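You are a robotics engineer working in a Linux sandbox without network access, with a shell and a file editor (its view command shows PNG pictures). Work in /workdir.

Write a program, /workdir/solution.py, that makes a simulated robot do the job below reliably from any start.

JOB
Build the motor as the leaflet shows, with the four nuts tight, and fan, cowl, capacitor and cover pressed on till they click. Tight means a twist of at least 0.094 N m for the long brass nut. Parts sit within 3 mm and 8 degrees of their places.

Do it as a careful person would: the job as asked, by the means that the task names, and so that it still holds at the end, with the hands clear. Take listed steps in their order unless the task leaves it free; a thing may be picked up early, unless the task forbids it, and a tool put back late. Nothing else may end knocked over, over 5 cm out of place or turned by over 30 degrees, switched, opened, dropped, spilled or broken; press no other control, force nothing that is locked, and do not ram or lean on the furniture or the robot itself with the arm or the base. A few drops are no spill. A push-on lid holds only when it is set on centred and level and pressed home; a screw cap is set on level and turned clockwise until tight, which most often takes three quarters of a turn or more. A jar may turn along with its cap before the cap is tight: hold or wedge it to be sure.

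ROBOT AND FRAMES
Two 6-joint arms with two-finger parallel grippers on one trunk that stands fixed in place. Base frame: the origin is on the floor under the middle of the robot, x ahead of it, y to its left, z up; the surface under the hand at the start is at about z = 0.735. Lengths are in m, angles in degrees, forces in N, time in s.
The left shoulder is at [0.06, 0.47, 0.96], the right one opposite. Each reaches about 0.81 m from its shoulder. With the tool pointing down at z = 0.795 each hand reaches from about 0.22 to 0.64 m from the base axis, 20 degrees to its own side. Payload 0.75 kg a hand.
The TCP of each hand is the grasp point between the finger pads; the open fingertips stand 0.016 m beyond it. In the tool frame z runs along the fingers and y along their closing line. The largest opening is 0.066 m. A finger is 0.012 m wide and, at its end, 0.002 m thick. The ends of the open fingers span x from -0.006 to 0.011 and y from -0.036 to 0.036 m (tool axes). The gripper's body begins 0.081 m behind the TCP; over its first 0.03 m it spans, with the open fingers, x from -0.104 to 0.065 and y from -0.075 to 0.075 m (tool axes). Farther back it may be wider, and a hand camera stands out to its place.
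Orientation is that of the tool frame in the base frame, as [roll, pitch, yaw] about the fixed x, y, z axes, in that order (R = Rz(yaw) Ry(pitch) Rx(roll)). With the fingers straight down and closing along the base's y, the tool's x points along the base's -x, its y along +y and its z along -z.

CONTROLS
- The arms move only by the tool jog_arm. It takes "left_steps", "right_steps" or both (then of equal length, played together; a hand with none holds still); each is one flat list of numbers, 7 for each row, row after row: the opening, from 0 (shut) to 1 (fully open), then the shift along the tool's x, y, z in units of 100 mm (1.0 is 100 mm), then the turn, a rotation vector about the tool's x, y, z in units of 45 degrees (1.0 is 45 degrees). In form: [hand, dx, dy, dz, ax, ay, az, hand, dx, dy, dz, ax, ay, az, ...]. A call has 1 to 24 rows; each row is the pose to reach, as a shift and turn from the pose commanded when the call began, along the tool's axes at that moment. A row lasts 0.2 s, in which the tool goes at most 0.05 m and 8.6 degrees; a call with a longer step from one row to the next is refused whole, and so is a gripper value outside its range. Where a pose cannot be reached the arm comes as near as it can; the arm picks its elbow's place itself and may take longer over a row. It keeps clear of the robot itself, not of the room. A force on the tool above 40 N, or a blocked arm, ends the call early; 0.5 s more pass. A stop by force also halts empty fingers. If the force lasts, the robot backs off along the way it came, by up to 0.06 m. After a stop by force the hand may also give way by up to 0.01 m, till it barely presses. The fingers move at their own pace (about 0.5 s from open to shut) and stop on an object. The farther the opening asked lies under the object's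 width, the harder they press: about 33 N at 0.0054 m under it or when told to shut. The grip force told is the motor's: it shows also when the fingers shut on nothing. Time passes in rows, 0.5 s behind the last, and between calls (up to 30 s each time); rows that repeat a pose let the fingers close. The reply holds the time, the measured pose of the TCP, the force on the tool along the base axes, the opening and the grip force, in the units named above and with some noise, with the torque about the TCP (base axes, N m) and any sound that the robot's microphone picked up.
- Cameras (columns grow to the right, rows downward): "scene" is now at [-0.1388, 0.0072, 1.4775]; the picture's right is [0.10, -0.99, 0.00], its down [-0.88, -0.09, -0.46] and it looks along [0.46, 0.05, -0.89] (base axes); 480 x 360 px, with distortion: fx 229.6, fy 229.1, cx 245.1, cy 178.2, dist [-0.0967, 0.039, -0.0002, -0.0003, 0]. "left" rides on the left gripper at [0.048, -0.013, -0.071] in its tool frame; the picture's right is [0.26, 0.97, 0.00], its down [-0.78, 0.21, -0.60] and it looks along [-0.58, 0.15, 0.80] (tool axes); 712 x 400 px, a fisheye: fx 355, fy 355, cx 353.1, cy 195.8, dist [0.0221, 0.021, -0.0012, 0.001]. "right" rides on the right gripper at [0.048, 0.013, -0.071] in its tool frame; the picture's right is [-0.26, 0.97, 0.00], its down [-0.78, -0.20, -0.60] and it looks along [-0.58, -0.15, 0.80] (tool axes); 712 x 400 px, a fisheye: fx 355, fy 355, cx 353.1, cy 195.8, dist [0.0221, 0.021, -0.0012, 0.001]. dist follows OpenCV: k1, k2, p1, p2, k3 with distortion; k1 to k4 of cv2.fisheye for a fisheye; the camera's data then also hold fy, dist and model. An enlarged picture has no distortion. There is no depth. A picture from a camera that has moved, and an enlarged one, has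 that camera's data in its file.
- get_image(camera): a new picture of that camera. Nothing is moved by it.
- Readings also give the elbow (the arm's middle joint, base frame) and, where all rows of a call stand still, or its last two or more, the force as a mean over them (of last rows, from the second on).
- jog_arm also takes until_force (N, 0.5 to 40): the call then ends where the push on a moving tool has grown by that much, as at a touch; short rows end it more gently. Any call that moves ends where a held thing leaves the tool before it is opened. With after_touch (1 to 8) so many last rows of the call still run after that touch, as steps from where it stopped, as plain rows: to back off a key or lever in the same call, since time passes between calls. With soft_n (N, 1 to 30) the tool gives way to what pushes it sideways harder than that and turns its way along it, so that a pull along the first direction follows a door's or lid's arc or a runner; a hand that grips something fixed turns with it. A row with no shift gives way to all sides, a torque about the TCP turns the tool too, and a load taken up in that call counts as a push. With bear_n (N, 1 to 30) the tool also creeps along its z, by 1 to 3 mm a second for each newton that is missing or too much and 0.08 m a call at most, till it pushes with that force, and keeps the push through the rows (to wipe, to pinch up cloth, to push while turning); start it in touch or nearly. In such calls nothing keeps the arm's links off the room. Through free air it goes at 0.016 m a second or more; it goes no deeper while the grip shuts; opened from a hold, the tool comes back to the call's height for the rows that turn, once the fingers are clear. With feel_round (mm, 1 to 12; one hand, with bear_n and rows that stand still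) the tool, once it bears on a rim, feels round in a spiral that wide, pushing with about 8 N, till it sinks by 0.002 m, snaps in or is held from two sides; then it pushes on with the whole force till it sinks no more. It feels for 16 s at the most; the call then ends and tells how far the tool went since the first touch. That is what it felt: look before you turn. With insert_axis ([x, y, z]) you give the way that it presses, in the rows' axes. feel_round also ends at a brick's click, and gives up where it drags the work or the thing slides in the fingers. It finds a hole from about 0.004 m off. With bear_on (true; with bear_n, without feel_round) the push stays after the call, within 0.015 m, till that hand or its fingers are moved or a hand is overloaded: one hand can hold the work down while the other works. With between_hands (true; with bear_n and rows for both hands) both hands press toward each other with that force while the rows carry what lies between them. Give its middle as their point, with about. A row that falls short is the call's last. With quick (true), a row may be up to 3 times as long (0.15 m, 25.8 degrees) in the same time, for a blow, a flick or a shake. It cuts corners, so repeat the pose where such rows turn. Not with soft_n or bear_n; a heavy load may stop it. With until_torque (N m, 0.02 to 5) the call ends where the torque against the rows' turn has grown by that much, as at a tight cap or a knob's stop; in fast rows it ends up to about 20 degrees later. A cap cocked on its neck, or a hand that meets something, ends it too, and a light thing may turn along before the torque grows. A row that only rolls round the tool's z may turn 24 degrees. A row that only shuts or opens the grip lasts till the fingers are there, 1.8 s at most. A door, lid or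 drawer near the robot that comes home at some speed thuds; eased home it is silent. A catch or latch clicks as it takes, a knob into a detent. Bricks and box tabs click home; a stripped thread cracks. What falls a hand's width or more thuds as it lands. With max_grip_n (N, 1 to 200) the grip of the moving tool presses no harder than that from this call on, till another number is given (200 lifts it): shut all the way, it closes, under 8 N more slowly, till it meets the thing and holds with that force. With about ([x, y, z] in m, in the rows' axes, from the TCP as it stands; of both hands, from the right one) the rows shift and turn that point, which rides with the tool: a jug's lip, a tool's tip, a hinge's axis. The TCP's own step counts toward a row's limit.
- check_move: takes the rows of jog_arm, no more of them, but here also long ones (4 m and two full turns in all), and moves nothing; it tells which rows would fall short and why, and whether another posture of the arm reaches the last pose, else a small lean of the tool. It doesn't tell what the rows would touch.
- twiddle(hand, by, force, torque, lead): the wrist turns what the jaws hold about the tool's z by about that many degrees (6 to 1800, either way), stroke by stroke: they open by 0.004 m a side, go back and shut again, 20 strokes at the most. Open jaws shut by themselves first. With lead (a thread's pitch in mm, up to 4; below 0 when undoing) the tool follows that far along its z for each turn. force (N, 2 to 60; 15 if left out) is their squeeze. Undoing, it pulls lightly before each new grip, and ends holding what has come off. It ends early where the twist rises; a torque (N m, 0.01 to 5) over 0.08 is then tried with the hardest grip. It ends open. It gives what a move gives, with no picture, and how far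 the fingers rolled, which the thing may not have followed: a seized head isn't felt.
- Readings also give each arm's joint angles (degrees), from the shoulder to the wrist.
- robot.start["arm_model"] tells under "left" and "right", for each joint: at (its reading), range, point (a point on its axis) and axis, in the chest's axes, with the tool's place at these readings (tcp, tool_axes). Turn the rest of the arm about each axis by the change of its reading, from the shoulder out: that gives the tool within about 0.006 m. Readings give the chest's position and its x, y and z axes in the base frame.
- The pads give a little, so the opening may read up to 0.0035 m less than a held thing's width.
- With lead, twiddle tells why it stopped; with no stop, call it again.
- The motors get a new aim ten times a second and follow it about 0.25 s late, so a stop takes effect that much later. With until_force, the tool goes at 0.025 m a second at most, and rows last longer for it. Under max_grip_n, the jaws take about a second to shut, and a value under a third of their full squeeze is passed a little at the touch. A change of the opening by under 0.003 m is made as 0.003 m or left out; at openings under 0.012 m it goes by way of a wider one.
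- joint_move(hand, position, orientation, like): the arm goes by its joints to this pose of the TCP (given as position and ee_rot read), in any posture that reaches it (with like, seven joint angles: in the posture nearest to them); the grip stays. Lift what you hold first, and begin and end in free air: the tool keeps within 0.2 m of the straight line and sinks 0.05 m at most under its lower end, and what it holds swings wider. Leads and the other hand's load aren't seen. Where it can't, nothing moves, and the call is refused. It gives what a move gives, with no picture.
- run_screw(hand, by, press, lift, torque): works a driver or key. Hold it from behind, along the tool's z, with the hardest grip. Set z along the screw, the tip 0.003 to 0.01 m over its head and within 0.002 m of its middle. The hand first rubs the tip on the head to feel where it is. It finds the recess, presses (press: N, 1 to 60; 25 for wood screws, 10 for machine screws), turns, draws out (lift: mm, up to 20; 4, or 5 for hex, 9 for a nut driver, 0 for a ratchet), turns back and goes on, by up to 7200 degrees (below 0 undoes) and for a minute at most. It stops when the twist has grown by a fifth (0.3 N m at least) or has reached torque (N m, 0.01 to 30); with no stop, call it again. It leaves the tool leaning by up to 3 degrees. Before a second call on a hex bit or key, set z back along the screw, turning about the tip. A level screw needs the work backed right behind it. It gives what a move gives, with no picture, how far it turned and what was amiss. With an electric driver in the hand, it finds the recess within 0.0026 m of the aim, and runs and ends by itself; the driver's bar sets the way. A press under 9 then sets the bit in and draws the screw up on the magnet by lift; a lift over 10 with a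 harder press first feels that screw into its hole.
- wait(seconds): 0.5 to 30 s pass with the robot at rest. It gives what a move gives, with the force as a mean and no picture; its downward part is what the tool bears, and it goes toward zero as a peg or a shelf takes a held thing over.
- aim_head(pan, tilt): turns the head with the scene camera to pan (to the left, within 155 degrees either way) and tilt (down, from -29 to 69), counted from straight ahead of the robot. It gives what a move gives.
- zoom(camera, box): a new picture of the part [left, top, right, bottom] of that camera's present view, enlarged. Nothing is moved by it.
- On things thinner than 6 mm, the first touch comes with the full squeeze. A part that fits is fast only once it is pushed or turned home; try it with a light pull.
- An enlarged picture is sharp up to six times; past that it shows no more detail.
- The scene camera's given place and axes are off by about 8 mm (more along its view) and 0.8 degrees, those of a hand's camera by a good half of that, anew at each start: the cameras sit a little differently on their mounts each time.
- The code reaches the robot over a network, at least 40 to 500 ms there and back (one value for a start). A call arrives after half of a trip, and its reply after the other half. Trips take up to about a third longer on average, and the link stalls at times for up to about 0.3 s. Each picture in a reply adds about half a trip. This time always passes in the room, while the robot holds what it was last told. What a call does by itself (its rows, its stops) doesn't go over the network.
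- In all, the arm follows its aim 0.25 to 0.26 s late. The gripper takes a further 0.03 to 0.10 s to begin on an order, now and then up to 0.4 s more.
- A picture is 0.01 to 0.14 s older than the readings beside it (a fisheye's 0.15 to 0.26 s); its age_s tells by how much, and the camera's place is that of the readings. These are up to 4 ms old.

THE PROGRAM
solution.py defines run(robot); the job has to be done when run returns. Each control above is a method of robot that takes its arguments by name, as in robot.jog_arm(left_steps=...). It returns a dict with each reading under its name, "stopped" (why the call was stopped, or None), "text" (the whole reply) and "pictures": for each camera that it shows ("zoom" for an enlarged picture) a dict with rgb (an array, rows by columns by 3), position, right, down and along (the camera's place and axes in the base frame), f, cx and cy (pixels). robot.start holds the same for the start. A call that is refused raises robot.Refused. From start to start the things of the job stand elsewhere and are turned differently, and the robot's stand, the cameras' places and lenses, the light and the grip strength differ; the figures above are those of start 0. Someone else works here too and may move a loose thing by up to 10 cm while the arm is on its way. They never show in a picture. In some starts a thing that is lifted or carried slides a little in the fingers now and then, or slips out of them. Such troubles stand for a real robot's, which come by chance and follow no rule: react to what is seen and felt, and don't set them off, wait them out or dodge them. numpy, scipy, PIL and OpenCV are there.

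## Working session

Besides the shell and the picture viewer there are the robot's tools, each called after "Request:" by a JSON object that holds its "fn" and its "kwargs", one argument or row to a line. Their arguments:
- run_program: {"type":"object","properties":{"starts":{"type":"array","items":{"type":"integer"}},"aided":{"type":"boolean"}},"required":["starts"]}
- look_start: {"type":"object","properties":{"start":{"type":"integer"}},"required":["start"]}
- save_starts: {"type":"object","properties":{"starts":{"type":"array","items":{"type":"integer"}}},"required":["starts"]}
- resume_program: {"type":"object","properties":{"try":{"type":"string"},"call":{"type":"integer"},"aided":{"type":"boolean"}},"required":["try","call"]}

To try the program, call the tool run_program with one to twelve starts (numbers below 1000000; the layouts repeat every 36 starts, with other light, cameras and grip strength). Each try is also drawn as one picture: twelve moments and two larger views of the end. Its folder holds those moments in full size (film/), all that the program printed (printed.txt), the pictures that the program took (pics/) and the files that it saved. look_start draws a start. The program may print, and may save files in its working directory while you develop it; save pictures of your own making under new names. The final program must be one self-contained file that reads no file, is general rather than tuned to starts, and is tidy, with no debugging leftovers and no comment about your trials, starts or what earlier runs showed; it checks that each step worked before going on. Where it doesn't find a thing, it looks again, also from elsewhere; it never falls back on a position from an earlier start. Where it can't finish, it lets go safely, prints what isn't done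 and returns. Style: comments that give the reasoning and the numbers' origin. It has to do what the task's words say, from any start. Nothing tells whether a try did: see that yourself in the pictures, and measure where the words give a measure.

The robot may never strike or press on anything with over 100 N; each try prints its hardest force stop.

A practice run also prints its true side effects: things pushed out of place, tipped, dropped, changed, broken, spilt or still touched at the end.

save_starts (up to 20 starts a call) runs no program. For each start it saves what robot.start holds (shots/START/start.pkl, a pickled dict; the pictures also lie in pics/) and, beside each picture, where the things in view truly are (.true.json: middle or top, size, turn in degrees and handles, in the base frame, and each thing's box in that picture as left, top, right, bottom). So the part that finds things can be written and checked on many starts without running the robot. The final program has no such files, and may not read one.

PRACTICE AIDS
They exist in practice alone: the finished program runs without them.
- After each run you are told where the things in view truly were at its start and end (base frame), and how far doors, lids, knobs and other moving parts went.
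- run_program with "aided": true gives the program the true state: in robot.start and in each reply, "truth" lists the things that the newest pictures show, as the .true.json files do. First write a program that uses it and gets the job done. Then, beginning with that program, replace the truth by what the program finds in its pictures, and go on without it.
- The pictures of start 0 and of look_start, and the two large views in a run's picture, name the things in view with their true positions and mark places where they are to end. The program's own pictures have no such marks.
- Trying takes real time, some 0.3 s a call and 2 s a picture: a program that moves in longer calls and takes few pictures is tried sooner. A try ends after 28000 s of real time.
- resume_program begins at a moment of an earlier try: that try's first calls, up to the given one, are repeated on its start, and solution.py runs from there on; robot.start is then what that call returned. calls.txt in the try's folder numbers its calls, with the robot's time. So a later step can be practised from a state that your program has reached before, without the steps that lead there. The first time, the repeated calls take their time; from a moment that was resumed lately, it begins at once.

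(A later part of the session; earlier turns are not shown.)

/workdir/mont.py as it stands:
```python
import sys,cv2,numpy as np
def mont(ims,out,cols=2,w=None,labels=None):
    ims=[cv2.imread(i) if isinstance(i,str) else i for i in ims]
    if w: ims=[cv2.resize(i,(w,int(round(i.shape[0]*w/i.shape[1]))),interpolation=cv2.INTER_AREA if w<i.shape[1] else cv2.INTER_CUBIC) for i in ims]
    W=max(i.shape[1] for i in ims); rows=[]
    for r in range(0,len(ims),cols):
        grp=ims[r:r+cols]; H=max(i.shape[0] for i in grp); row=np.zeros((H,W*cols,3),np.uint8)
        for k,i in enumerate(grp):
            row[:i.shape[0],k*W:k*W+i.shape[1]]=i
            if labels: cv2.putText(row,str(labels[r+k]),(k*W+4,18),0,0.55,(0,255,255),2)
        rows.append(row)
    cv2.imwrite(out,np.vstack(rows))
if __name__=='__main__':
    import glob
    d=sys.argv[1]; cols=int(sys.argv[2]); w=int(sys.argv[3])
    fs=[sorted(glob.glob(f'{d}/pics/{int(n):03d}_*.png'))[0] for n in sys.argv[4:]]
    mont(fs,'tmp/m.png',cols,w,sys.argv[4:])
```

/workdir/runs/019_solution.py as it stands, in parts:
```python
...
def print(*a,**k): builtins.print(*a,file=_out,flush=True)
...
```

Request:
{"fn": "run_program", "kwargs": {
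  "starts": [45,46,47,48,49,58,60,61,66,88]
}}

```text
start 45: the program ran to its end; ended at 3483 s after 1727 calls; force stops 0; side effects: none; picture: runs/027_start45/film.png
truly, at the start (base frame, m): wave spring middle [0.417, 0.11, 0.756], turned -90.0 degrees; small ball bearing middle [0.417, 0.17, 0.757], turned -90.0 degrees; small ball bearing middle [0.417, 0.23, 0.757], turned -90.0 degrees; small stator middle [0.691, 0.046, 0.783], turned 91.0 degrees; small rotor middle [0.448, 0.304, 0.81], turned 59.0 degrees; top end shield middle [0.566, 0.128, 0.759], turned 120.0 degrees; tie rod washer middle [0.412, -0.2, 0.756], turned -90.0 degrees; tie rod washer middle [0.412, -0.248, 0.756], turned -90.0 degrees; tie rod washer middle [0.412, -0.296, 0.756], turned -90.0 degrees; tie rod washer middle [0.412, -0.344, 0.756], turned -90.0 degrees; slinger ring middle [0.627, 0.23, 0.755], turned -90.0 degrees; long brass nut middle [0.69, -0.337, 0.756], turned 32.0 degrees; long brass nut middle [0.415, -0.138, 0.756], turned 170.0 degrees; long brass nut middle [0.497, -0.174, 0.756], turned 95.0 degrees; cooling fan middle [0.666, -0.148, 0.754], turned 55.0 degrees; fan cowl middle [0.512, -0.258, 0.763], turned 175.0 degrees
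truly, at the end (base frame, m): wave spring middle [0.548, -0.047, 0.79], turned -149.0 degrees; small ball bearing middle [0.549, -0.048, 0.794], turned 176.0 degrees; small ball bearing middle [0.549, -0.048, 0.855], turned 1.0 degrees; small stator middle [0.549, -0.048, 0.825], turned 46.0 degrees; top end shield middle [0.549, -0.048, 0.863], turned 91.0 degrees; tie rod washer middle [0.576, -0.02, 0.868], turned -38.0 degrees; tie rod washer middle [0.521, -0.077, 0.868], turned -38.0 degrees; tie rod washer middle [0.52, -0.02, 0.868], turned -156.0 degrees; tie rod washer middle [0.577, -0.075, 0.868], turned 126.0 degrees; slinger ring middle [0.549, -0.047, 0.877], turned -171.0 degrees; long brass nut middle [0.52, -0.02, 0.877], turned 159.0 degrees; long brass nut middle [0.577, -0.075, 0.877], turned 38.0 degrees; long brass nut middle [0.521, -0.076, 0.877], turned 57.0 degrees; cooling fan middle [0.549, -0.048, 0.888], turned 56.0 degrees; fan cowl middle [0.549, -0.048, 0.884], turned 146.0 degrees; white capacitor middle [0.547, 0.025, 0.781], turned 145.0 degrees
  170 s: wave spring fitted
  244 s: lower bearing fitted
  344 s: something is in the left hand's way
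  387 s: stator fitted
  460 s: rotor fitted
  545 s: upper bearing fitted
  696 s: top end shield fitted
  904 s: the washer has not stayed in its place
 1149 s: washers fitted
 1873 s: the fingers missed the nut
 2787 s: nuts fitted
 2850 s: slinger ring fitted
 3009 s: fan fitted
 3202 s: cowl fitted
 3298 s: cover fitted
 3472 s: capacitor fitted

start 46: the program ran to its end; ended at 3436 s after 2115 calls; force stops 0; side effects: none; picture: runs/027_start46/film.png
truly, at the start (base frame, m): wave spring middle [0.367, 0.21, 0.756], turned -90.0 degrees; small ball bearing middle [0.367, 0.27, 0.757], turned -90.0 degrees; small ball bearing middle [0.367, 0.33, 0.757], turned -90.0 degrees; small stator middle [0.362, -0.001, 0.783], turned 30.0 degrees; small rotor middle [0.553, 0.408, 0.81], turned 97.0 degrees; top end shield middle [0.602, 0.165, 0.759], turned -113.0 degrees; tie rod washer middle [0.362, -0.1, 0.756], turned -90.0 degrees; tie rod washer middle [0.362, -0.148, 0.756], turned -90.0 degrees; tie rod washer middle [0.362, -0.196, 0.756], turned -90.0 degrees; tie rod washer middle [0.362, -0.244, 0.756], turned -90.0 degrees; slinger ring middle [0.577, 0.33, 0.755], turned -90.0 degrees; long brass nut middle [0.405, 0.198, 0.756], turned 65.0 degrees; long brass nut middle [0.32, 0.065, 0.756], turned -50.0 degrees; long brass nut middle [0.32, -0.215, 0.756], turned 97.0 degrees; cooling fan middle [0.472, -0.139, 0.754], turned -102.0 degrees; fan cowl middle [0.577, -0.168, 0.763], turned -23.0 degrees
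truly, at the end (base frame, m): wave spring middle [0.495, 0.047, 0.79], turned -150.0 degrees; small ball bearing middle [0.496, 0.047, 0.794], turned 149.0 degrees; small ball bearing middle [0.496, 0.047, 0.855], turned -179.0 degrees; small stator middle [0.496, 0.047, 0.825], turned 91.0 degrees; small rotor middle [0.496, 0.047, 0.828], turned 58.0 degrees; top end shield middle [0.496, 0.048, 0.863], turned -91.0 degrees; tie rod washer middle [0.524, 0.075, 0.868], turned -115.0 degrees; tie rod washer middle [0.467, 0.019, 0.868], turned -31.0 degrees; tie rod washer middle [0.467, 0.076, 0.868], turned 143.0 degrees; tie rod washer middle [0.523, 0.019, 0.868], turned 176.0 degrees; slinger ring middle [0.496, 0.047, 0.877], turned -122.0 degrees; long brass nut middle [0.467, 0.02, 0.877], turned -83.0 degrees; long brass nut middle [0.523, 0.075, 0.877], turned -91.0 degrees; long brass nut middle [0.467, 0.076, 0.877], turned 60.0 degrees; cooling fan middle [0.496, 0.047, 0.888], turned -166.0 degrees; fan cowl middle [0.496, 0.047, 0.884], turned 50.0 degrees
  144 s: the wave spring has slipped out of the fingers
  148 s: wave spring fitted
  225 s: the bearing has shifted in the fingers
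  408 s: the bearing does not go in
  517 s: lower bearing fitted
  541 s: something is in the left hand's way
  612 s: stator fitted
  689 s: rotor fitted
  777 s: upper bearing fitted
  870 s: top end shield fitted
 1210 s: washers fitted
 1490 s: the nut has slipped out of the fingers
 2021 s: the nut has shifted in the fingers
 2064 s: the nut has shifted in the fingers
 2833 s: nuts fitted
 2886 s: slinger ring fitted
 2921 s: the fan has slipped out of the fingers
 3049 s: fan fitted
 3085 s: the cowl has slipped out of the fingers
 3206 s: cowl fitted
 3286 s: cover fitted
 3426 s: capacitor fitted

start 47: the program ran to its end; ended at 3457 s after 1926 calls; force stops 0; side effects: none; picture: runs/027_start47/film.png
truly, at the start (base frame, m): wave spring middle [0.317, 0.21, 0.756], turned -90.0 degrees; small ball bearing middle [0.317, 0.27, 0.757], turned -90.0 degrees; small ball bearing middle [0.317, 0.33, 0.757], turned -90.0 degrees; small stator middle [0.521, 0.22, 0.783], turned -53.0 degrees; small rotor middle [0.316, 0.416, 0.81], turned -98.0 degrees; top end shield middle [0.571, 0.111, 0.759], turned 105.0 degrees; tie rod washer middle [0.312, -0.1, 0.756], turned -90.0 degrees; tie rod washer middle [0.312, -0.148, 0.756], turned -90.0 degrees; tie rod washer middle [0.312, -0.196, 0.756], turned -90.0 degrees; tie rod washer middle [0.312, -0.244, 0.756], turned -90.0 degrees; slinger ring middle [0.527, 0.33, 0.755], turned -90.0 degrees; long brass nut middle [0.308, 0.094, 0.756], turned -168.0 degrees; long brass nut middle [0.242, -0.326, 0.742], turned 118.0 degrees; long brass nut middle [0.376, -0.304, 0.756], turned -66.0 degrees; cooling fan middle [0.569, -0.133, 0.754], turned -179.0 degrees; fan cowl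 middle [0.566, -0.27, 0.763], turned -122.0 degrees
truly, at the end (base frame, m): wave spring middle [0.443, 0.042, 0.79], turned -54.0 degrees; small ball bearing middle [0.443, 0.042, 0.794], turned 67.0 degrees; small ball bearing middle [0.443, 0.042, 0.855], turned -180.0 degrees; small stator middle [0.443, 0.042, 0.825], turned -49.0 degrees; small rotor middle [0.443, 0.042, 0.828], turned -144.0 degrees; top end shield middle [0.444, 0.042, 0.863], turned 90.0 degrees; tie rod washer middle [0.471, 0.07, 0.868], turned -138.0 degrees; tie rod washer middle [0.416, 0.014, 0.868], turned -73.0 degrees; tie rod washer middle [0.471, 0.014, 0.868], turned 163.0 degrees; long brass nut middle [0.471, 0.07, 0.877], turned 148.0 degrees; long brass nut middle [0.471, 0.014, 0.877], turned 138.0 degrees; cooling fan middle [0.443, 0.042, 0.888], turned -173.0 degrees; fan cowl middle [0.444, 0.042, 0.884], turned -125.0 degrees; white capacitor middle [0.443, 0.114, 0.781], turned -139.0 degrees; terminal cover middle [0.443, -0.03, 0.783], turned -90.0 degrees
  217 s: wave spring fitted
  302 s: lower bearing fitted
  319 s: the stator is not where it was
  367 s: the stator has slipped out of the fingers
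  455 s: stator fitted
  519 s: rotor fitted
  542 s: the bearing has slipped out of the fingers
  630 s: no hand can push the bearing over
  701 s: upper bearing fitted
  763 s: top end shield fitted
 1071 s: washers fitted
 1413 s: something is in the right hand's way
 2600 s: something is in the right hand's way
 2731 s: nuts fitted
 2790 s: slinger ring fitted
 2837 s: the fan has shifted in the fingers
 2958 s: fan fitted
 3083 s: cowl fitted
 3274 s: cover fitted
 3447 s: capacitor fitted

start 48: the program ran to its end; ended at 2941 s after 1611 calls; force stops 0; side effects: none; picture: runs/027_start48/film.png
truly, at the start (base frame, m): wave spring middle [0.367, 0.11, 0.756], turned -90.0 degrees; small ball bearing middle [0.367, 0.17, 0.757], turned -90.0 degrees; small ball bearing middle [0.367, 0.23, 0.757], turned -90.0 degrees; small stator middle [0.328, 0.0, 0.783], turned 9.0 degrees; small rotor middle [0.437, 0.298, 0.81], turned -7.0 degrees; top end shield middle [0.46, 0.113, 0.759], turned -16.0 degrees; tie rod washer middle [0.362, -0.2, 0.756], turned -90.0 degrees; tie rod washer middle [0.362, -0.248, 0.756], turned -90.0 degrees; tie rod washer middle [0.362, -0.296, 0.756], turned -90.0 degrees; tie rod washer middle [0.362, -0.344, 0.756], turned -90.0 degrees; slinger ring middle [0.577, 0.23, 0.755], turned -90.0 degrees; long brass nut middle [0.341, 0.069, 0.756], turned 166.0 degrees; long brass nut middle [0.363, -0.17, 0.756], turned -17.0 degrees; long brass nut middle [0.443, -0.34, 0.756], turned -147.0 degrees; long brass nut middle [0.616, -0.381, 0.756], turned -128.0 degrees; cooling fan middle [0.651, -0.234, 0.753], turned -124.0 degrees
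truly, at the end (base frame, m): wave spring middle [0.499, -0.049, 0.79], turned 24.0 degrees; small ball bearing middle [0.499, -0.049, 0.794], turned 153.0 degrees; small ball bearing middle [0.499, -0.049, 0.855], turned 151.0 degrees; small stator middle [0.499, -0.049, 0.825], turned 56.0 degrees; small rotor middle [0.499, -0.049, 0.828], turned -133.0 degrees; top end shield middle [0.498, -0.049, 0.863], turned 1.0 degrees; tie rod washer middle [0.527, -0.076, 0.868], turned -172.0 degrees; tie rod washer middle [0.526, -0.021, 0.868], turned 140.0 degrees; tie rod washer middle [0.471, -0.078, 0.868], turned -51.0 degrees; tie rod washer middle [0.47, -0.022, 0.868], turned 114.0 degrees; slinger ring middle [0.499, -0.049, 0.877], turned 180.0 degrees; long brass nut middle [0.525, -0.02, 0.877], turned 114.0 degrees; long brass nut middle [0.471, -0.078, 0.877], turned -116.0 degrees; long brass nut middle [0.527, -0.076, 0.877], turned 109.0 degrees; long brass nut middle [0.469, -0.022, 0.877], turned -127.0 degrees; fan cowl middle [0.498, -0.049, 0.884], turned 104.0 degrees
  163 s: wave spring fitted
  244 s: lower bearing fitted
  318 s: stator fitted
  389 s: rotor fitted
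  454 s: upper bearing fitted
  529 s: top end shield fitted
  800 s: washers fitted
 2236 s: the fingers missed the nut
 2380 s: nuts fitted
 2444 s: slinger ring fitted
 2539 s: fan fitted
 2630 s: cowl fitted
 2848 s: cover fitted
 2931 s: capacitor fitted

start 49: the program ran to its end; ended at 2668 s after 1494 calls; force stops 0; side effects: none; picture: runs/027_start49/film.png
truly, at the start (base frame, m): wave spring middle [0.367, 0.11, 0.756], turned -90.0 degrees; small ball bearing middle [0.367, 0.17, 0.757], turned -90.0 degrees; small ball bearing middle [0.367, 0.23, 0.757], turned -90.0 degrees; small stator middle [0.639, 0.207, 0.783], turned -11.0 degrees; small rotor middle [0.523, 0.258, 0.81], turned 13.0 degrees; top end shield middle [0.637, 0.014, 0.759], turned -40.0 degrees; tie rod washer middle [0.362, -0.2, 0.756], turned -90.0 degrees; tie rod washer middle [0.362, -0.248, 0.756], turned -90.0 degrees; tie rod washer middle [0.362, -0.296, 0.756], turned -90.0 degrees; tie rod washer middle [0.362, -0.344, 0.756], turned -90.0 degrees; slinger ring middle [0.577, 0.23, 0.755], turned -90.0 degrees; long brass nut middle [0.369, -0.373, 0.756], turned 32.0 degrees; long brass nut middle [0.307, -0.198, 0.744], turned 61.0 degrees; long brass nut middle [0.333, -0.35, 0.756], turned -82.0 degrees; long brass nut middle [0.655, -0.15, 0.744], turned -173.0 degrees; cooling fan middle [0.511, -0.19, 0.754], turned -80.0 degrees
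truly, at the end (base frame, m): wave spring middle [0.494, -0.049, 0.79], turned 21.0 degrees; small ball bearing middle [0.494, -0.049, 0.794], turned 150.0 degrees; small ball bearing middle [0.493, -0.049, 0.855], turned 146.0 degrees; small stator middle [0.493, -0.049, 0.825], turned -48.0 degrees; small rotor middle [0.494, -0.049, 0.828], turned 65.0 degrees; top end shield middle [0.493, -0.049, 0.863], turned -90.0 degrees; tie rod washer middle [0.521, -0.021, 0.868], turned 145.0 degrees; tie rod washer middle [0.466, -0.078, 0.868], turned -11.0 degrees; tie rod washer middle [0.465, -0.021, 0.868], turned 112.0 degrees; tie rod washer middle [0.522, -0.077, 0.868], turned -8.0 degrees; slinger ring middle [0.494, -0.049, 0.877], turned -33.0 degrees; long brass nut middle [0.521, -0.021, 0.877], turned -65.0 degrees; long brass nut middle [0.465, -0.077, 0.877], turned 11.0 degrees; long brass nut middle [0.465, -0.021, 0.877], turned -74.0 degrees; long brass nut middle [0.521, -0.077, 0.877], turned 157.0 degrees; cooling fan middle [0.494, -0.049, 0.888], turned -80.0 degrees
  150 s: wave spring fitted
  224 s: lower bearing fitted
  379 s: stator fitted
  440 s: rotor fitted
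  516 s: upper bearing fitted
  572 s: top end shield fitted
  855 s: washers fitted
 2270 s: nuts fitted
 2335 s: slinger ring fitted
 2405 s: fan fitted
 2502 s: cowl fitted
 2566 s: cover fitted
 2658 s: capacitor fitted

start 58: the program ran to its end; ended at 2854 s after 1582 calls; force stops 0; side effects: none; picture: runs/027_start58/film.png
truly, at the start (base frame, m): wave spring middle [0.367, 0.11, 0.756], turned -90.0 degrees; small ball bearing middle [0.367, 0.17, 0.757], turned -90.0 degrees; small ball bearing middle [0.367, 0.23, 0.757], turned -90.0 degrees; small stator middle [0.595, -0.064, 0.783], turned 73.0 degrees; small rotor middle [0.354, 0.328, 0.81], turned 52.0 degrees; top end shield middle [0.608, 0.131, 0.759], turned -90.0 degrees; tie rod washer middle [0.362, -0.2, 0.756], turned -90.0 degrees; tie rod washer middle [0.362, -0.248, 0.756], turned -90.0 degrees; tie rod washer middle [0.362, -0.296, 0.756], turned -90.0 degrees; tie rod washer middle [0.362, -0.344, 0.756], turned -90.0 degrees; slinger ring middle [0.577, 0.23, 0.755], turned -90.0 degrees; long brass nut middle [0.629, -0.399, 0.756], turned -131.0 degrees; long brass nut middle [0.345, -0.125, 0.756], turned -7.0 degrees; long brass nut middle [0.441, -0.235, 0.756], turned -164.0 degrees; long brass nut middle [0.289, -0.294, 0.741], turned 89.0 degrees; cooling fan middle [0.357, 0.0, 0.754], turned 92.0 degrees
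truly, at the end (base frame, m): wave spring middle [0.496, -0.05, 0.79], turned -153.0 degrees; small ball bearing middle [0.496, -0.049, 0.794], turned 153.0 degrees; small ball bearing middle [0.496, -0.049, 0.855], turned 151.0 degrees; small stator middle [0.496, -0.049, 0.825], turned 82.0 degrees; small rotor middle [0.496, -0.049, 0.828], turned -60.0 degrees; top end shield middle [0.496, -0.049, 0.863], turned -179.0 degrees; tie rod washer middle [0.523, -0.021, 0.868], turned 139.0 degrees; tie rod washer middle [0.468, -0.078, 0.868], turned -69.0 degrees; tie rod washer middle [0.468, -0.022, 0.868], turned 117.0 degrees; tie rod washer middle [0.525, -0.076, 0.868], turned 173.0 degrees; slinger ring middle [0.496, -0.049, 0.877], turned 173.0 degrees; long brass nut middle [0.523, -0.021, 0.877], turned 175.0 degrees; long brass nut middle [0.468, -0.077, 0.877], turned -109.0 degrees; long brass nut middle [0.524, -0.077, 0.877], turned 102.0 degrees; long brass nut middle [0.467, -0.021, 0.877], turned -162.0 degrees; cooling fan middle [0.496, -0.049, 0.888], turned 71.0 degrees
  154 s: wave spring fitted
  218 s: lower bearing fitted
  288 s: stator fitted
  368 s: rotor fitted
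  447 s: upper bearing fitted
  526 s: top end shield fitted
  853 s: washers fitted
 1128 s: the nut has slipped out of the fingers
 2280 s: nuts fitted
 2358 s: slinger ring fitted
 2489 s: fan fitted
 2564 s: cowl fitted
 2660 s: cover fitted
 2844 s: capacitor fitted

start 60: the program ran to its end; ended at 2890 s after 1538 calls; force stops 0; side effects: none; picture: runs/027_start60/film.png
truly, at the start (base frame, m): wave spring middle [0.317, 0.16, 0.756], turned -90.0 degrees; small ball bearing middle [0.317, 0.22, 0.757], turned -90.0 degrees; small ball bearing middle [0.317, 0.28, 0.757], turned -90.0 degrees; small stator middle [0.592, -0.078, 0.783], turned 173.0 degrees; small rotor middle [0.325, 0.333, 0.81], turned -132.0 degrees; top end shield middle [0.558, 0.215, 0.759], turned 171.0 degrees; tie rod washer middle [0.312, -0.15, 0.756], turned -90.0 degrees; tie rod washer middle [0.312, -0.198, 0.756], turned -90.0 degrees; tie rod washer middle [0.312, -0.246, 0.756], turned -90.0 degrees; tie rod washer middle [0.312, -0.294, 0.756], turned -90.0 degrees; slinger ring middle [0.527, 0.28, 0.755], turned -90.0 degrees; long brass nut middle [0.555, -0.228, 0.756], turned 7.0 degrees; long brass nut middle [0.585, 0.035, 0.756], turned -170.0 degrees; long brass nut middle [0.38, -0.339, 0.756], turned 101.0 degrees; cooling fan middle [0.605, -0.264, 0.751], turned 97.0 degrees; fan cowl middle [0.316, -0.026, 0.763], turned 76.0 degrees
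truly, at the end (base frame, m): wave spring middle [0.444, -0.002, 0.79], turned 30.0 degrees; small ball bearing middle [0.444, -0.001, 0.794], turned 150.0 degrees; small ball bearing middle [0.444, -0.001, 0.855], turned -180.0 degrees; small stator middle [0.444, -0.001, 0.825], turned -136.0 degrees; small rotor middle [0.444, -0.001, 0.828], turned 179.0 degrees; top end shield middle [0.444, -0.002, 0.863], turned 180.0 degrees; tie rod washer middle [0.472, -0.03, 0.868], turned -166.0 degrees; tie rod washer middle [0.472, 0.026, 0.868], turned 131.0 degrees; tie rod washer middle [0.416, -0.03, 0.868], turned -15.0 degrees; tie rod washer middle [0.416, 0.026, 0.868], turned 124.0 degrees; slinger ring middle [0.444, -0.001, 0.877], turned -150.0 degrees; long brass nut middle [0.472, 0.027, 0.877], turned 55.0 degrees; long brass nut middle [0.416, 0.027, 0.877], turned -155.0 degrees; long brass nut middle [0.472, -0.029, 0.877], turned -68.0 degrees; long brass nut middle [0.416, -0.029, 0.877], turned 6.0 degrees; cooling fan middle [0.444, -0.001, 0.888], turned 147.0 degrees
  199 s: wave spring fitted
  272 s: lower bearing fitted
  362 s: stator fitted
  443 s: rotor fitted
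  520 s: upper bearing fitted
  581 s: top end shield fitted
  916 s: washers fitted
 2456 s: nuts fitted
 2518 s: slinger ring fitted
 2614 s: fan fitted
 2698 s: cowl fitted
 2792 s: cover fitted
 2880 s: capacitor fitted

start 61: the program ran to its end; ended at 2612 s after 1478 calls; force stops 0; side effects: none; picture: runs/027_start61/film.png
truly, at the start (base frame, m): wave spring middle [0.317, 0.06, 0.756], turned -90.0 degrees; small ball bearing middle [0.317, 0.12, 0.757], turned -90.0 degrees; small ball bearing middle [0.317, 0.18, 0.757], turned -90.0 degrees; small stator middle [0.419, 0.108, 0.783], turned -106.0 degrees; small rotor middle [0.575, 0.259, 0.81], turned -127.0 degrees; top end shield middle [0.57, 0.107, 0.759], turned -159.0 degrees; tie rod washer middle [0.312, -0.25, 0.756], turned -90.0 degrees; tie rod washer middle [0.312, -0.298, 0.756], turned -90.0 degrees; tie rod washer middle [0.312, -0.346, 0.756], turned -90.0 degrees; tie rod washer middle [0.312, -0.394, 0.756], turned -90.0 degrees; slinger ring middle [0.527, 0.18, 0.755], turned -90.0 degrees; long brass nut middle [0.312, -0.216, 0.756], turned 76.0 degrees; long brass nut middle [0.532, -0.111, 0.756], turned 146.0 degrees; long brass nut middle [0.354, -0.467, 0.756], turned 44.0 degrees; long brass nut middle [0.315, -0.462, 0.756], turned -163.0 degrees; cooling fan middle [0.586, -0.264, 0.754], turned -68.0 degrees
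truly, at the end (base frame, m): wave spring middle [0.443, -0.1, 0.79], turned -90.0 degrees; small ball bearing middle [0.444, -0.099, 0.855], turned -118.0 degrees; small ball bearing middle [0.444, -0.099, 0.794], turned 150.0 degrees; small stator middle [0.444, -0.099, 0.825], turned -75.0 degrees; small rotor middle [0.444, -0.099, 0.828], turned 126.0 degrees; top end shield middle [0.444, -0.099, 0.863], turned 90.0 degrees; tie rod washer middle [0.472, -0.127, 0.868], turned -41.0 degrees; tie rod washer middle [0.472, -0.071, 0.868], turned 139.0 degrees; tie rod washer middle [0.416, -0.128, 0.868], turned -38.0 degrees; tie rod washer middle [0.415, -0.071, 0.868], turned -45.0 degrees; slinger ring middle [0.444, -0.099, 0.877], turned 168.0 degrees; long brass nut middle [0.471, -0.071, 0.877], turned -5.0 degrees; long brass nut middle [0.416, -0.127, 0.877], turned 14.0 degrees; long brass nut middle [0.415, -0.071, 0.877], turned -132.0 degrees; cooling fan middle [0.444, -0.099, 0.888], turned -50.0 degrees; fan cowl middle [0.444, -0.099, 0.884], turned 152.0 degrees
  150 s: wave spring fitted
  223 s: lower bearing fitted
  292 s: stator fitted
  351 s: rotor fitted
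  416 s: upper bearing fitted
  478 s: top end shield fitted
  743 s: washers fitted
  755 s: the nut is not where it was
 2160 s: nuts fitted
 2228 s: slinger ring fitted
 2328 s: fan fitted
 2421 s: cowl fitted
 2496 s: cover fitted
 2601 s: capacitor fitted

start 66: the program ran to its end; ended at 2892 s after 1627 calls; force stops 0; side effects: none; picture: runs/027_start66/film.png
truly, at the start (base frame, m): wave spring middle [0.317, 0.26, 0.756], turned -90.0 degrees; small ball bearing middle [0.317, 0.32, 0.757], turned -90.0 degrees; small ball bearing middle [0.317, 0.38, 0.757], turned -90.0 degrees; small stator middle [0.296, 0.194, 0.783], turned 107.0 degrees; small rotor middle [0.456, 0.411, 0.81], turned 41.0 degrees; top end shield middle [0.486, 0.275, 0.759], turned 167.0 degrees; tie rod washer middle [0.312, -0.05, 0.756], turned -90.0 degrees; tie rod washer middle [0.312, -0.098, 0.756], turned -90.0 degrees; tie rod washer middle [0.312, -0.146, 0.756], turned -90.0 degrees; tie rod washer middle [0.312, -0.194, 0.756], turned -90.0 degrees; slinger ring middle [0.527, 0.38, 0.755], turned -90.0 degrees; long brass nut middle [0.249, -0.122, 0.742], turned 99.0 degrees; long brass nut middle [0.411, -0.159, 0.756], turned -79.0 degrees; long brass nut middle [0.29, 0.063, 0.756], turned 1.0 degrees; long brass nut middle [0.561, -0.148, 0.756], turned -151.0 degrees; cooling fan middle [0.551, 0.025, 0.754], turned -25.0 degrees
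truly, at the end (base frame, m): wave spring middle [0.443, 0.099, 0.79], turned 120.0 degrees; small ball bearing middle [0.444, 0.098, 0.855], turned -108.0 degrees; small ball bearing middle [0.444, 0.098, 0.794], turned -152.0 degrees; small stator middle [0.444, 0.098, 0.825], turned 144.0 degrees; top end shield middle [0.444, 0.098, 0.863], turned 179.0 degrees; tie rod washer middle [0.472, 0.126, 0.868], turned -140.0 degrees; tie rod washer middle [0.416, 0.07, 0.868], turned 149.0 degrees; tie rod washer middle [0.416, 0.127, 0.868], turned -99.0 degrees; tie rod washer middle [0.471, 0.07, 0.868], turned 178.0 degrees; slinger ring middle [0.444, 0.098, 0.877], turned -113.0 degrees; long brass nut middle [0.471, 0.07, 0.877], turned -166.0 degrees; long brass nut middle [0.416, 0.127, 0.877], turned 176.0 degrees; long brass nut middle [0.472, 0.126, 0.877], turned -29.0 degrees; long brass nut middle [0.415, 0.071, 0.877], turned 139.0 degrees; cooling fan middle [0.444, 0.098, 0.888], turned -18.0 degrees; fan cowl middle [0.444, 0.098, 0.884], turned -65.0 degrees
  161 s: wave spring fitted
  223 s: lower bearing fitted
  275 s: stator fitted
  333 s: rotor fitted
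  389 s: upper bearing fitted
  445 s: top end shield fitted
  705 s: washers fitted
 2295 s: nuts fitted
 2349 s: slinger ring fitted
 2435 s: fan fitted
 2444 s: the cowl is not where it was
 2555 s: cowl fitted
 2663 s: cover fitted
 2882 s: capacitor fitted

start 88: the program ran to its end; ended at 2956 s after 1509 calls; force stops 0; side effects: none; picture: runs/027_start88/film.png
truly, at the start (base frame, m): wave spring middle [0.367, 0.11, 0.756], turned -90.0 degrees; small ball bearing middle [0.367, 0.17, 0.757], turned -90.0 degrees; small ball bearing middle [0.367, 0.23, 0.757], turned -90.0 degrees; small stator middle [0.326, 0.035, 0.783], turned -135.0 degrees; small rotor middle [0.489, 0.32, 0.81], turned -165.0 degrees; top end shield middle [0.465, 0.144, 0.759], turned -161.0 degrees; tie rod washer middle [0.362, -0.2, 0.756], turned -90.0 degrees; tie rod washer middle [0.362, -0.248, 0.756], turned -90.0 degrees; tie rod washer middle [0.362, -0.296, 0.756], turned -90.0 degrees; tie rod washer middle [0.362, -0.344, 0.756], turned -90.0 degrees; slinger ring middle [0.577, 0.23, 0.755], turned -90.0 degrees; long brass nut middle [0.641, -0.299, 0.756], turned 129.0 degrees; long brass nut middle [0.588, -0.19, 0.756], turned -42.0 degrees; long brass nut middle [0.606, -0.412, 0.756], turned -129.0 degrees; long brass nut middle [0.439, -0.24, 0.756], turned 118.0 degrees; cooling fan middle [0.346, -0.079, 0.754], turned 105.0 degrees
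truly, at the end (base frame, m): wave spring middle [0.497, -0.05, 0.79], turned 34.0 degrees; small ball bearing middle [0.497, -0.049, 0.855], turned 153.0 degrees; small ball bearing middle [0.497, -0.049, 0.794], turned 151.0 degrees; small stator middle [0.497, -0.049, 0.825], turned -89.0 degrees; small rotor middle [0.497, -0.049, 0.828], turned -120.0 degrees; top end shield middle [0.497, -0.05, 0.863], turned 91.0 degrees; tie rod washer middle [0.524, -0.021, 0.868], turned 141.0 degrees; tie rod washer middle [0.469, -0.078, 0.868], turned -45.0 degrees; tie rod washer middle [0.468, -0.022, 0.868], turned 115.0 degrees; slinger ring middle [0.497, -0.049, 0.877], turned -36.0 degrees; long brass nut middle [0.468, -0.022, 0.877], turned -137.0 degrees; long brass nut middle [0.469, -0.078, 0.877], turned 61.0 degrees; cooling fan middle [0.497, -0.049, 0.888], turned 65.0 degrees; fan cowl middle [0.497, -0.05, 0.884], turned -25.0 degrees; white capacitor middle [0.495, 0.022, 0.781], turned -1.0 degrees; terminal cover middle [0.497, -0.121, 0.783], turned 91.0 degrees
  245 s: wave spring fitted
  323 s: lower bearing fitted
  416 s: stator fitted
  484 s: rotor fitted
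  560 s: upper bearing fitted
  636 s: top end shield fitted
  921 s: washers fitted
 2434 s: nuts fitted
 2506 s: slinger ring fitted
 2592 s: fan fitted
 2675 s: cowl fitted
 2748 s: cover fitted
 2945 s: capacitor fitted
```

```bash
cd /workdir; cp solution.py tmp/tidy_v12.py; ls runs/027_start45 runs/027_start45/film; python3 -c "
import cv2,glob
for f in sorted(glob.glob('runs/027_start45/film/*'))[-3:]+['runs/027_start45/film.png']: print(f,cv2.imread(f).shape if f.endswith('png') or f.endswith('jpg') else '')"; for s in 45 46 47 48 49 58 60 61 66 88; do echo -n "$s: "; grep -ciE "click|snap" runs/027_start$s/calls.txt; done; tail -3 runs/027_start45/calls.txt | cut -c1-200
```

```text
runs/027_start45:
calls.txt
film
film.png
pics
printed.txt
solution.py

runs/027_start45/film:
00_0s.png
01_46s.png
02_160s.png
03_304s.png
04_469s.png
05_931s.png
06_1146s.png
07_1566s.png
08_1925s.png
09_2368s.png
10_3241s.png
11_3483s.png
runs/027_start45/film/09_2368s.png (400, 640, 3)
runs/027_start45/film/10_3241s.png (400, 640, 3)
runs/027_start45/film/11_3483s.png (400, 640, 3)
runs/027_start45/film.png (1000, 1280, 3)
45: 0
46: 0
47: 0
48: 0
49: 0
58: 0
60: 0
61: 0
66: 0
88: 0
1725 3477.3 s jog_arm
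1726 3478.6 s jog_arm
1727 3482.7 s jog_arm
```

View /workdir/runs/027_start46/film.png

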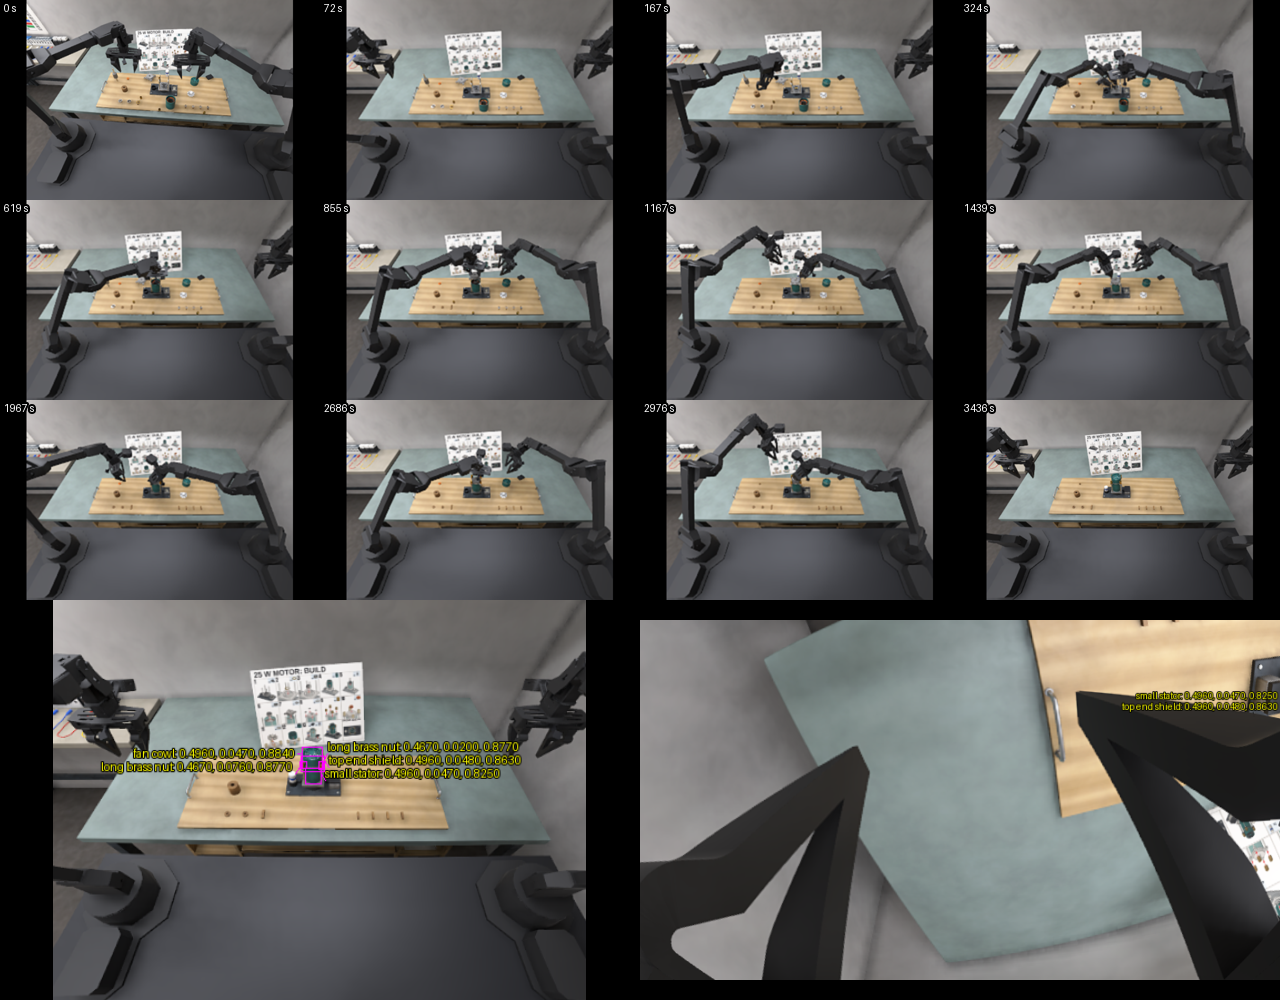

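```bash
cd /workdir && cmp solution.py runs/027_start45/solution.py && echo same && python3 - <<'E'
from mont import *
import glob
S=[45,46,47,48,49,58,60,61,66,88]
mont([cv2.imread(sorted(glob.glob(f'runs/027_start{s}/film/*.png'))[-1])[115:265,150:490] for s in S],'tmp/m.png',3,600,S)
import shutil; shutil.copy('tmp/m.png','tmp/ends.png')
mont([sorted(glob.glob(f'runs/027_start{s}/pics/*.png'),key=lambda f:int(f.split('/')[-1].split('_')[0]))[-1] for s in S],'tmp/m.png',5,320,S)
E
```

```text
same
```

View /workdir/tmp/ends.png

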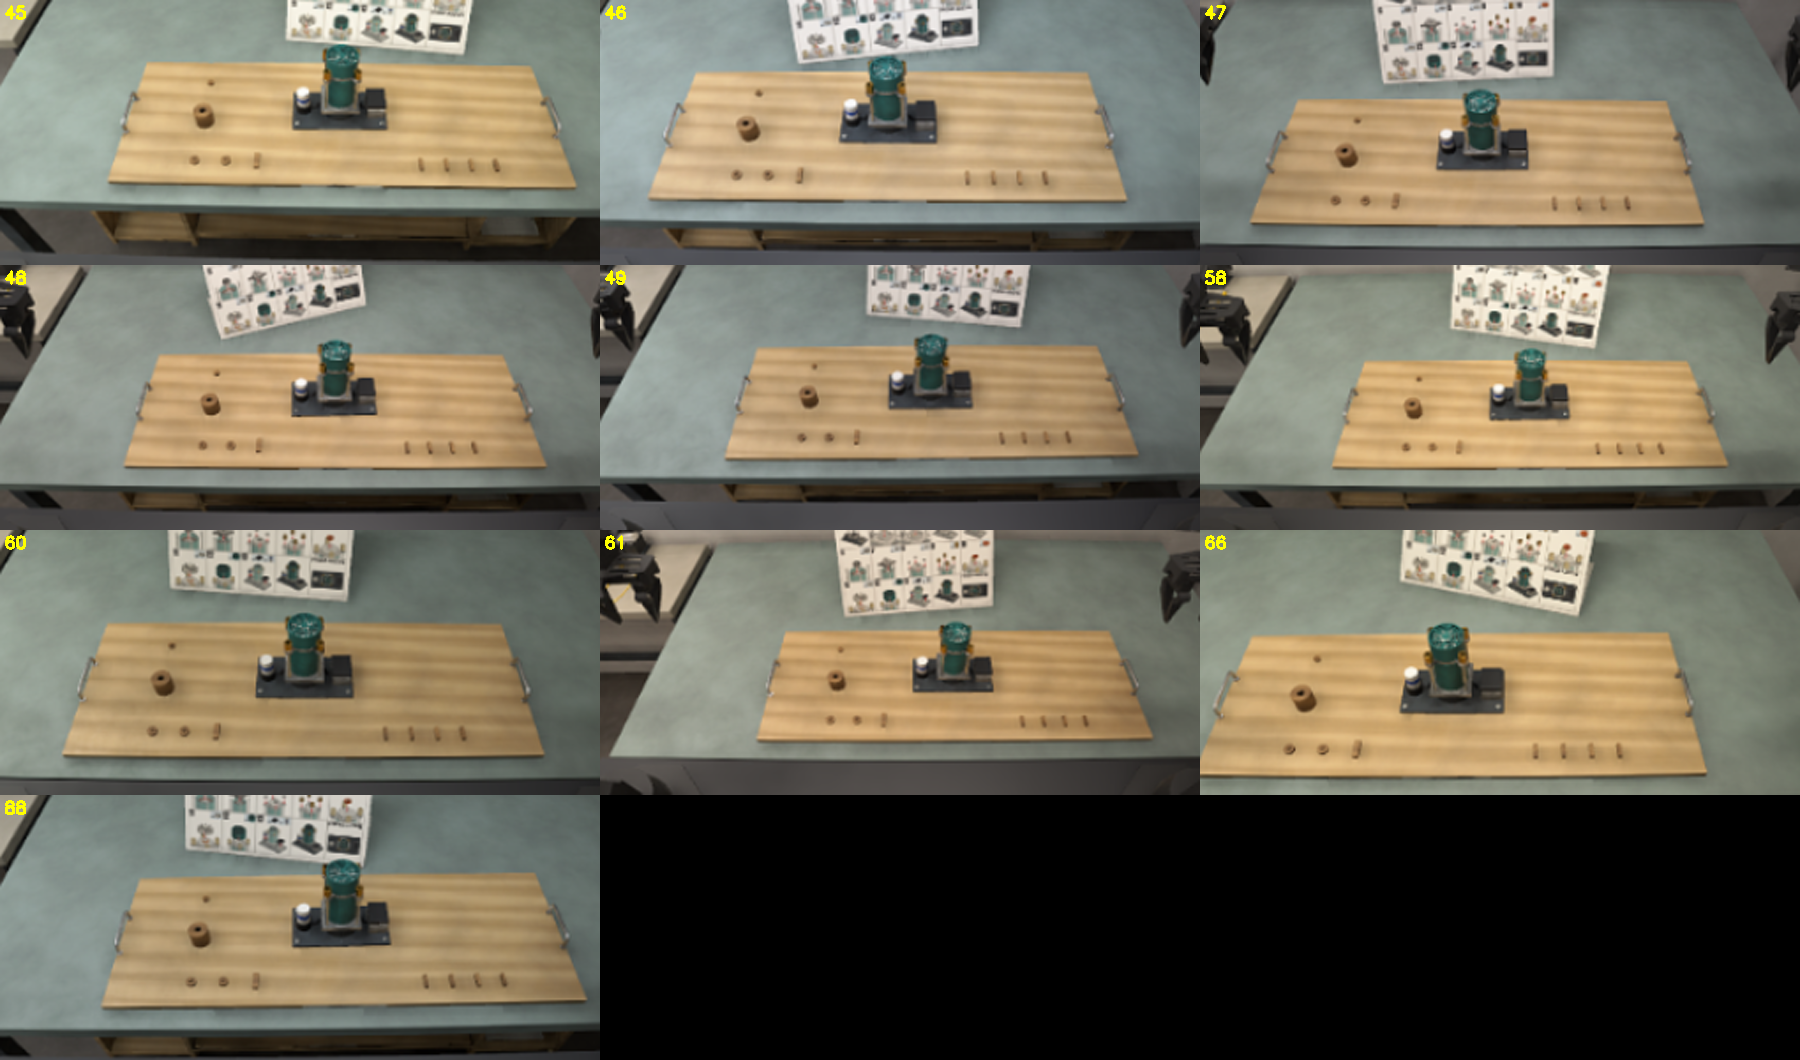

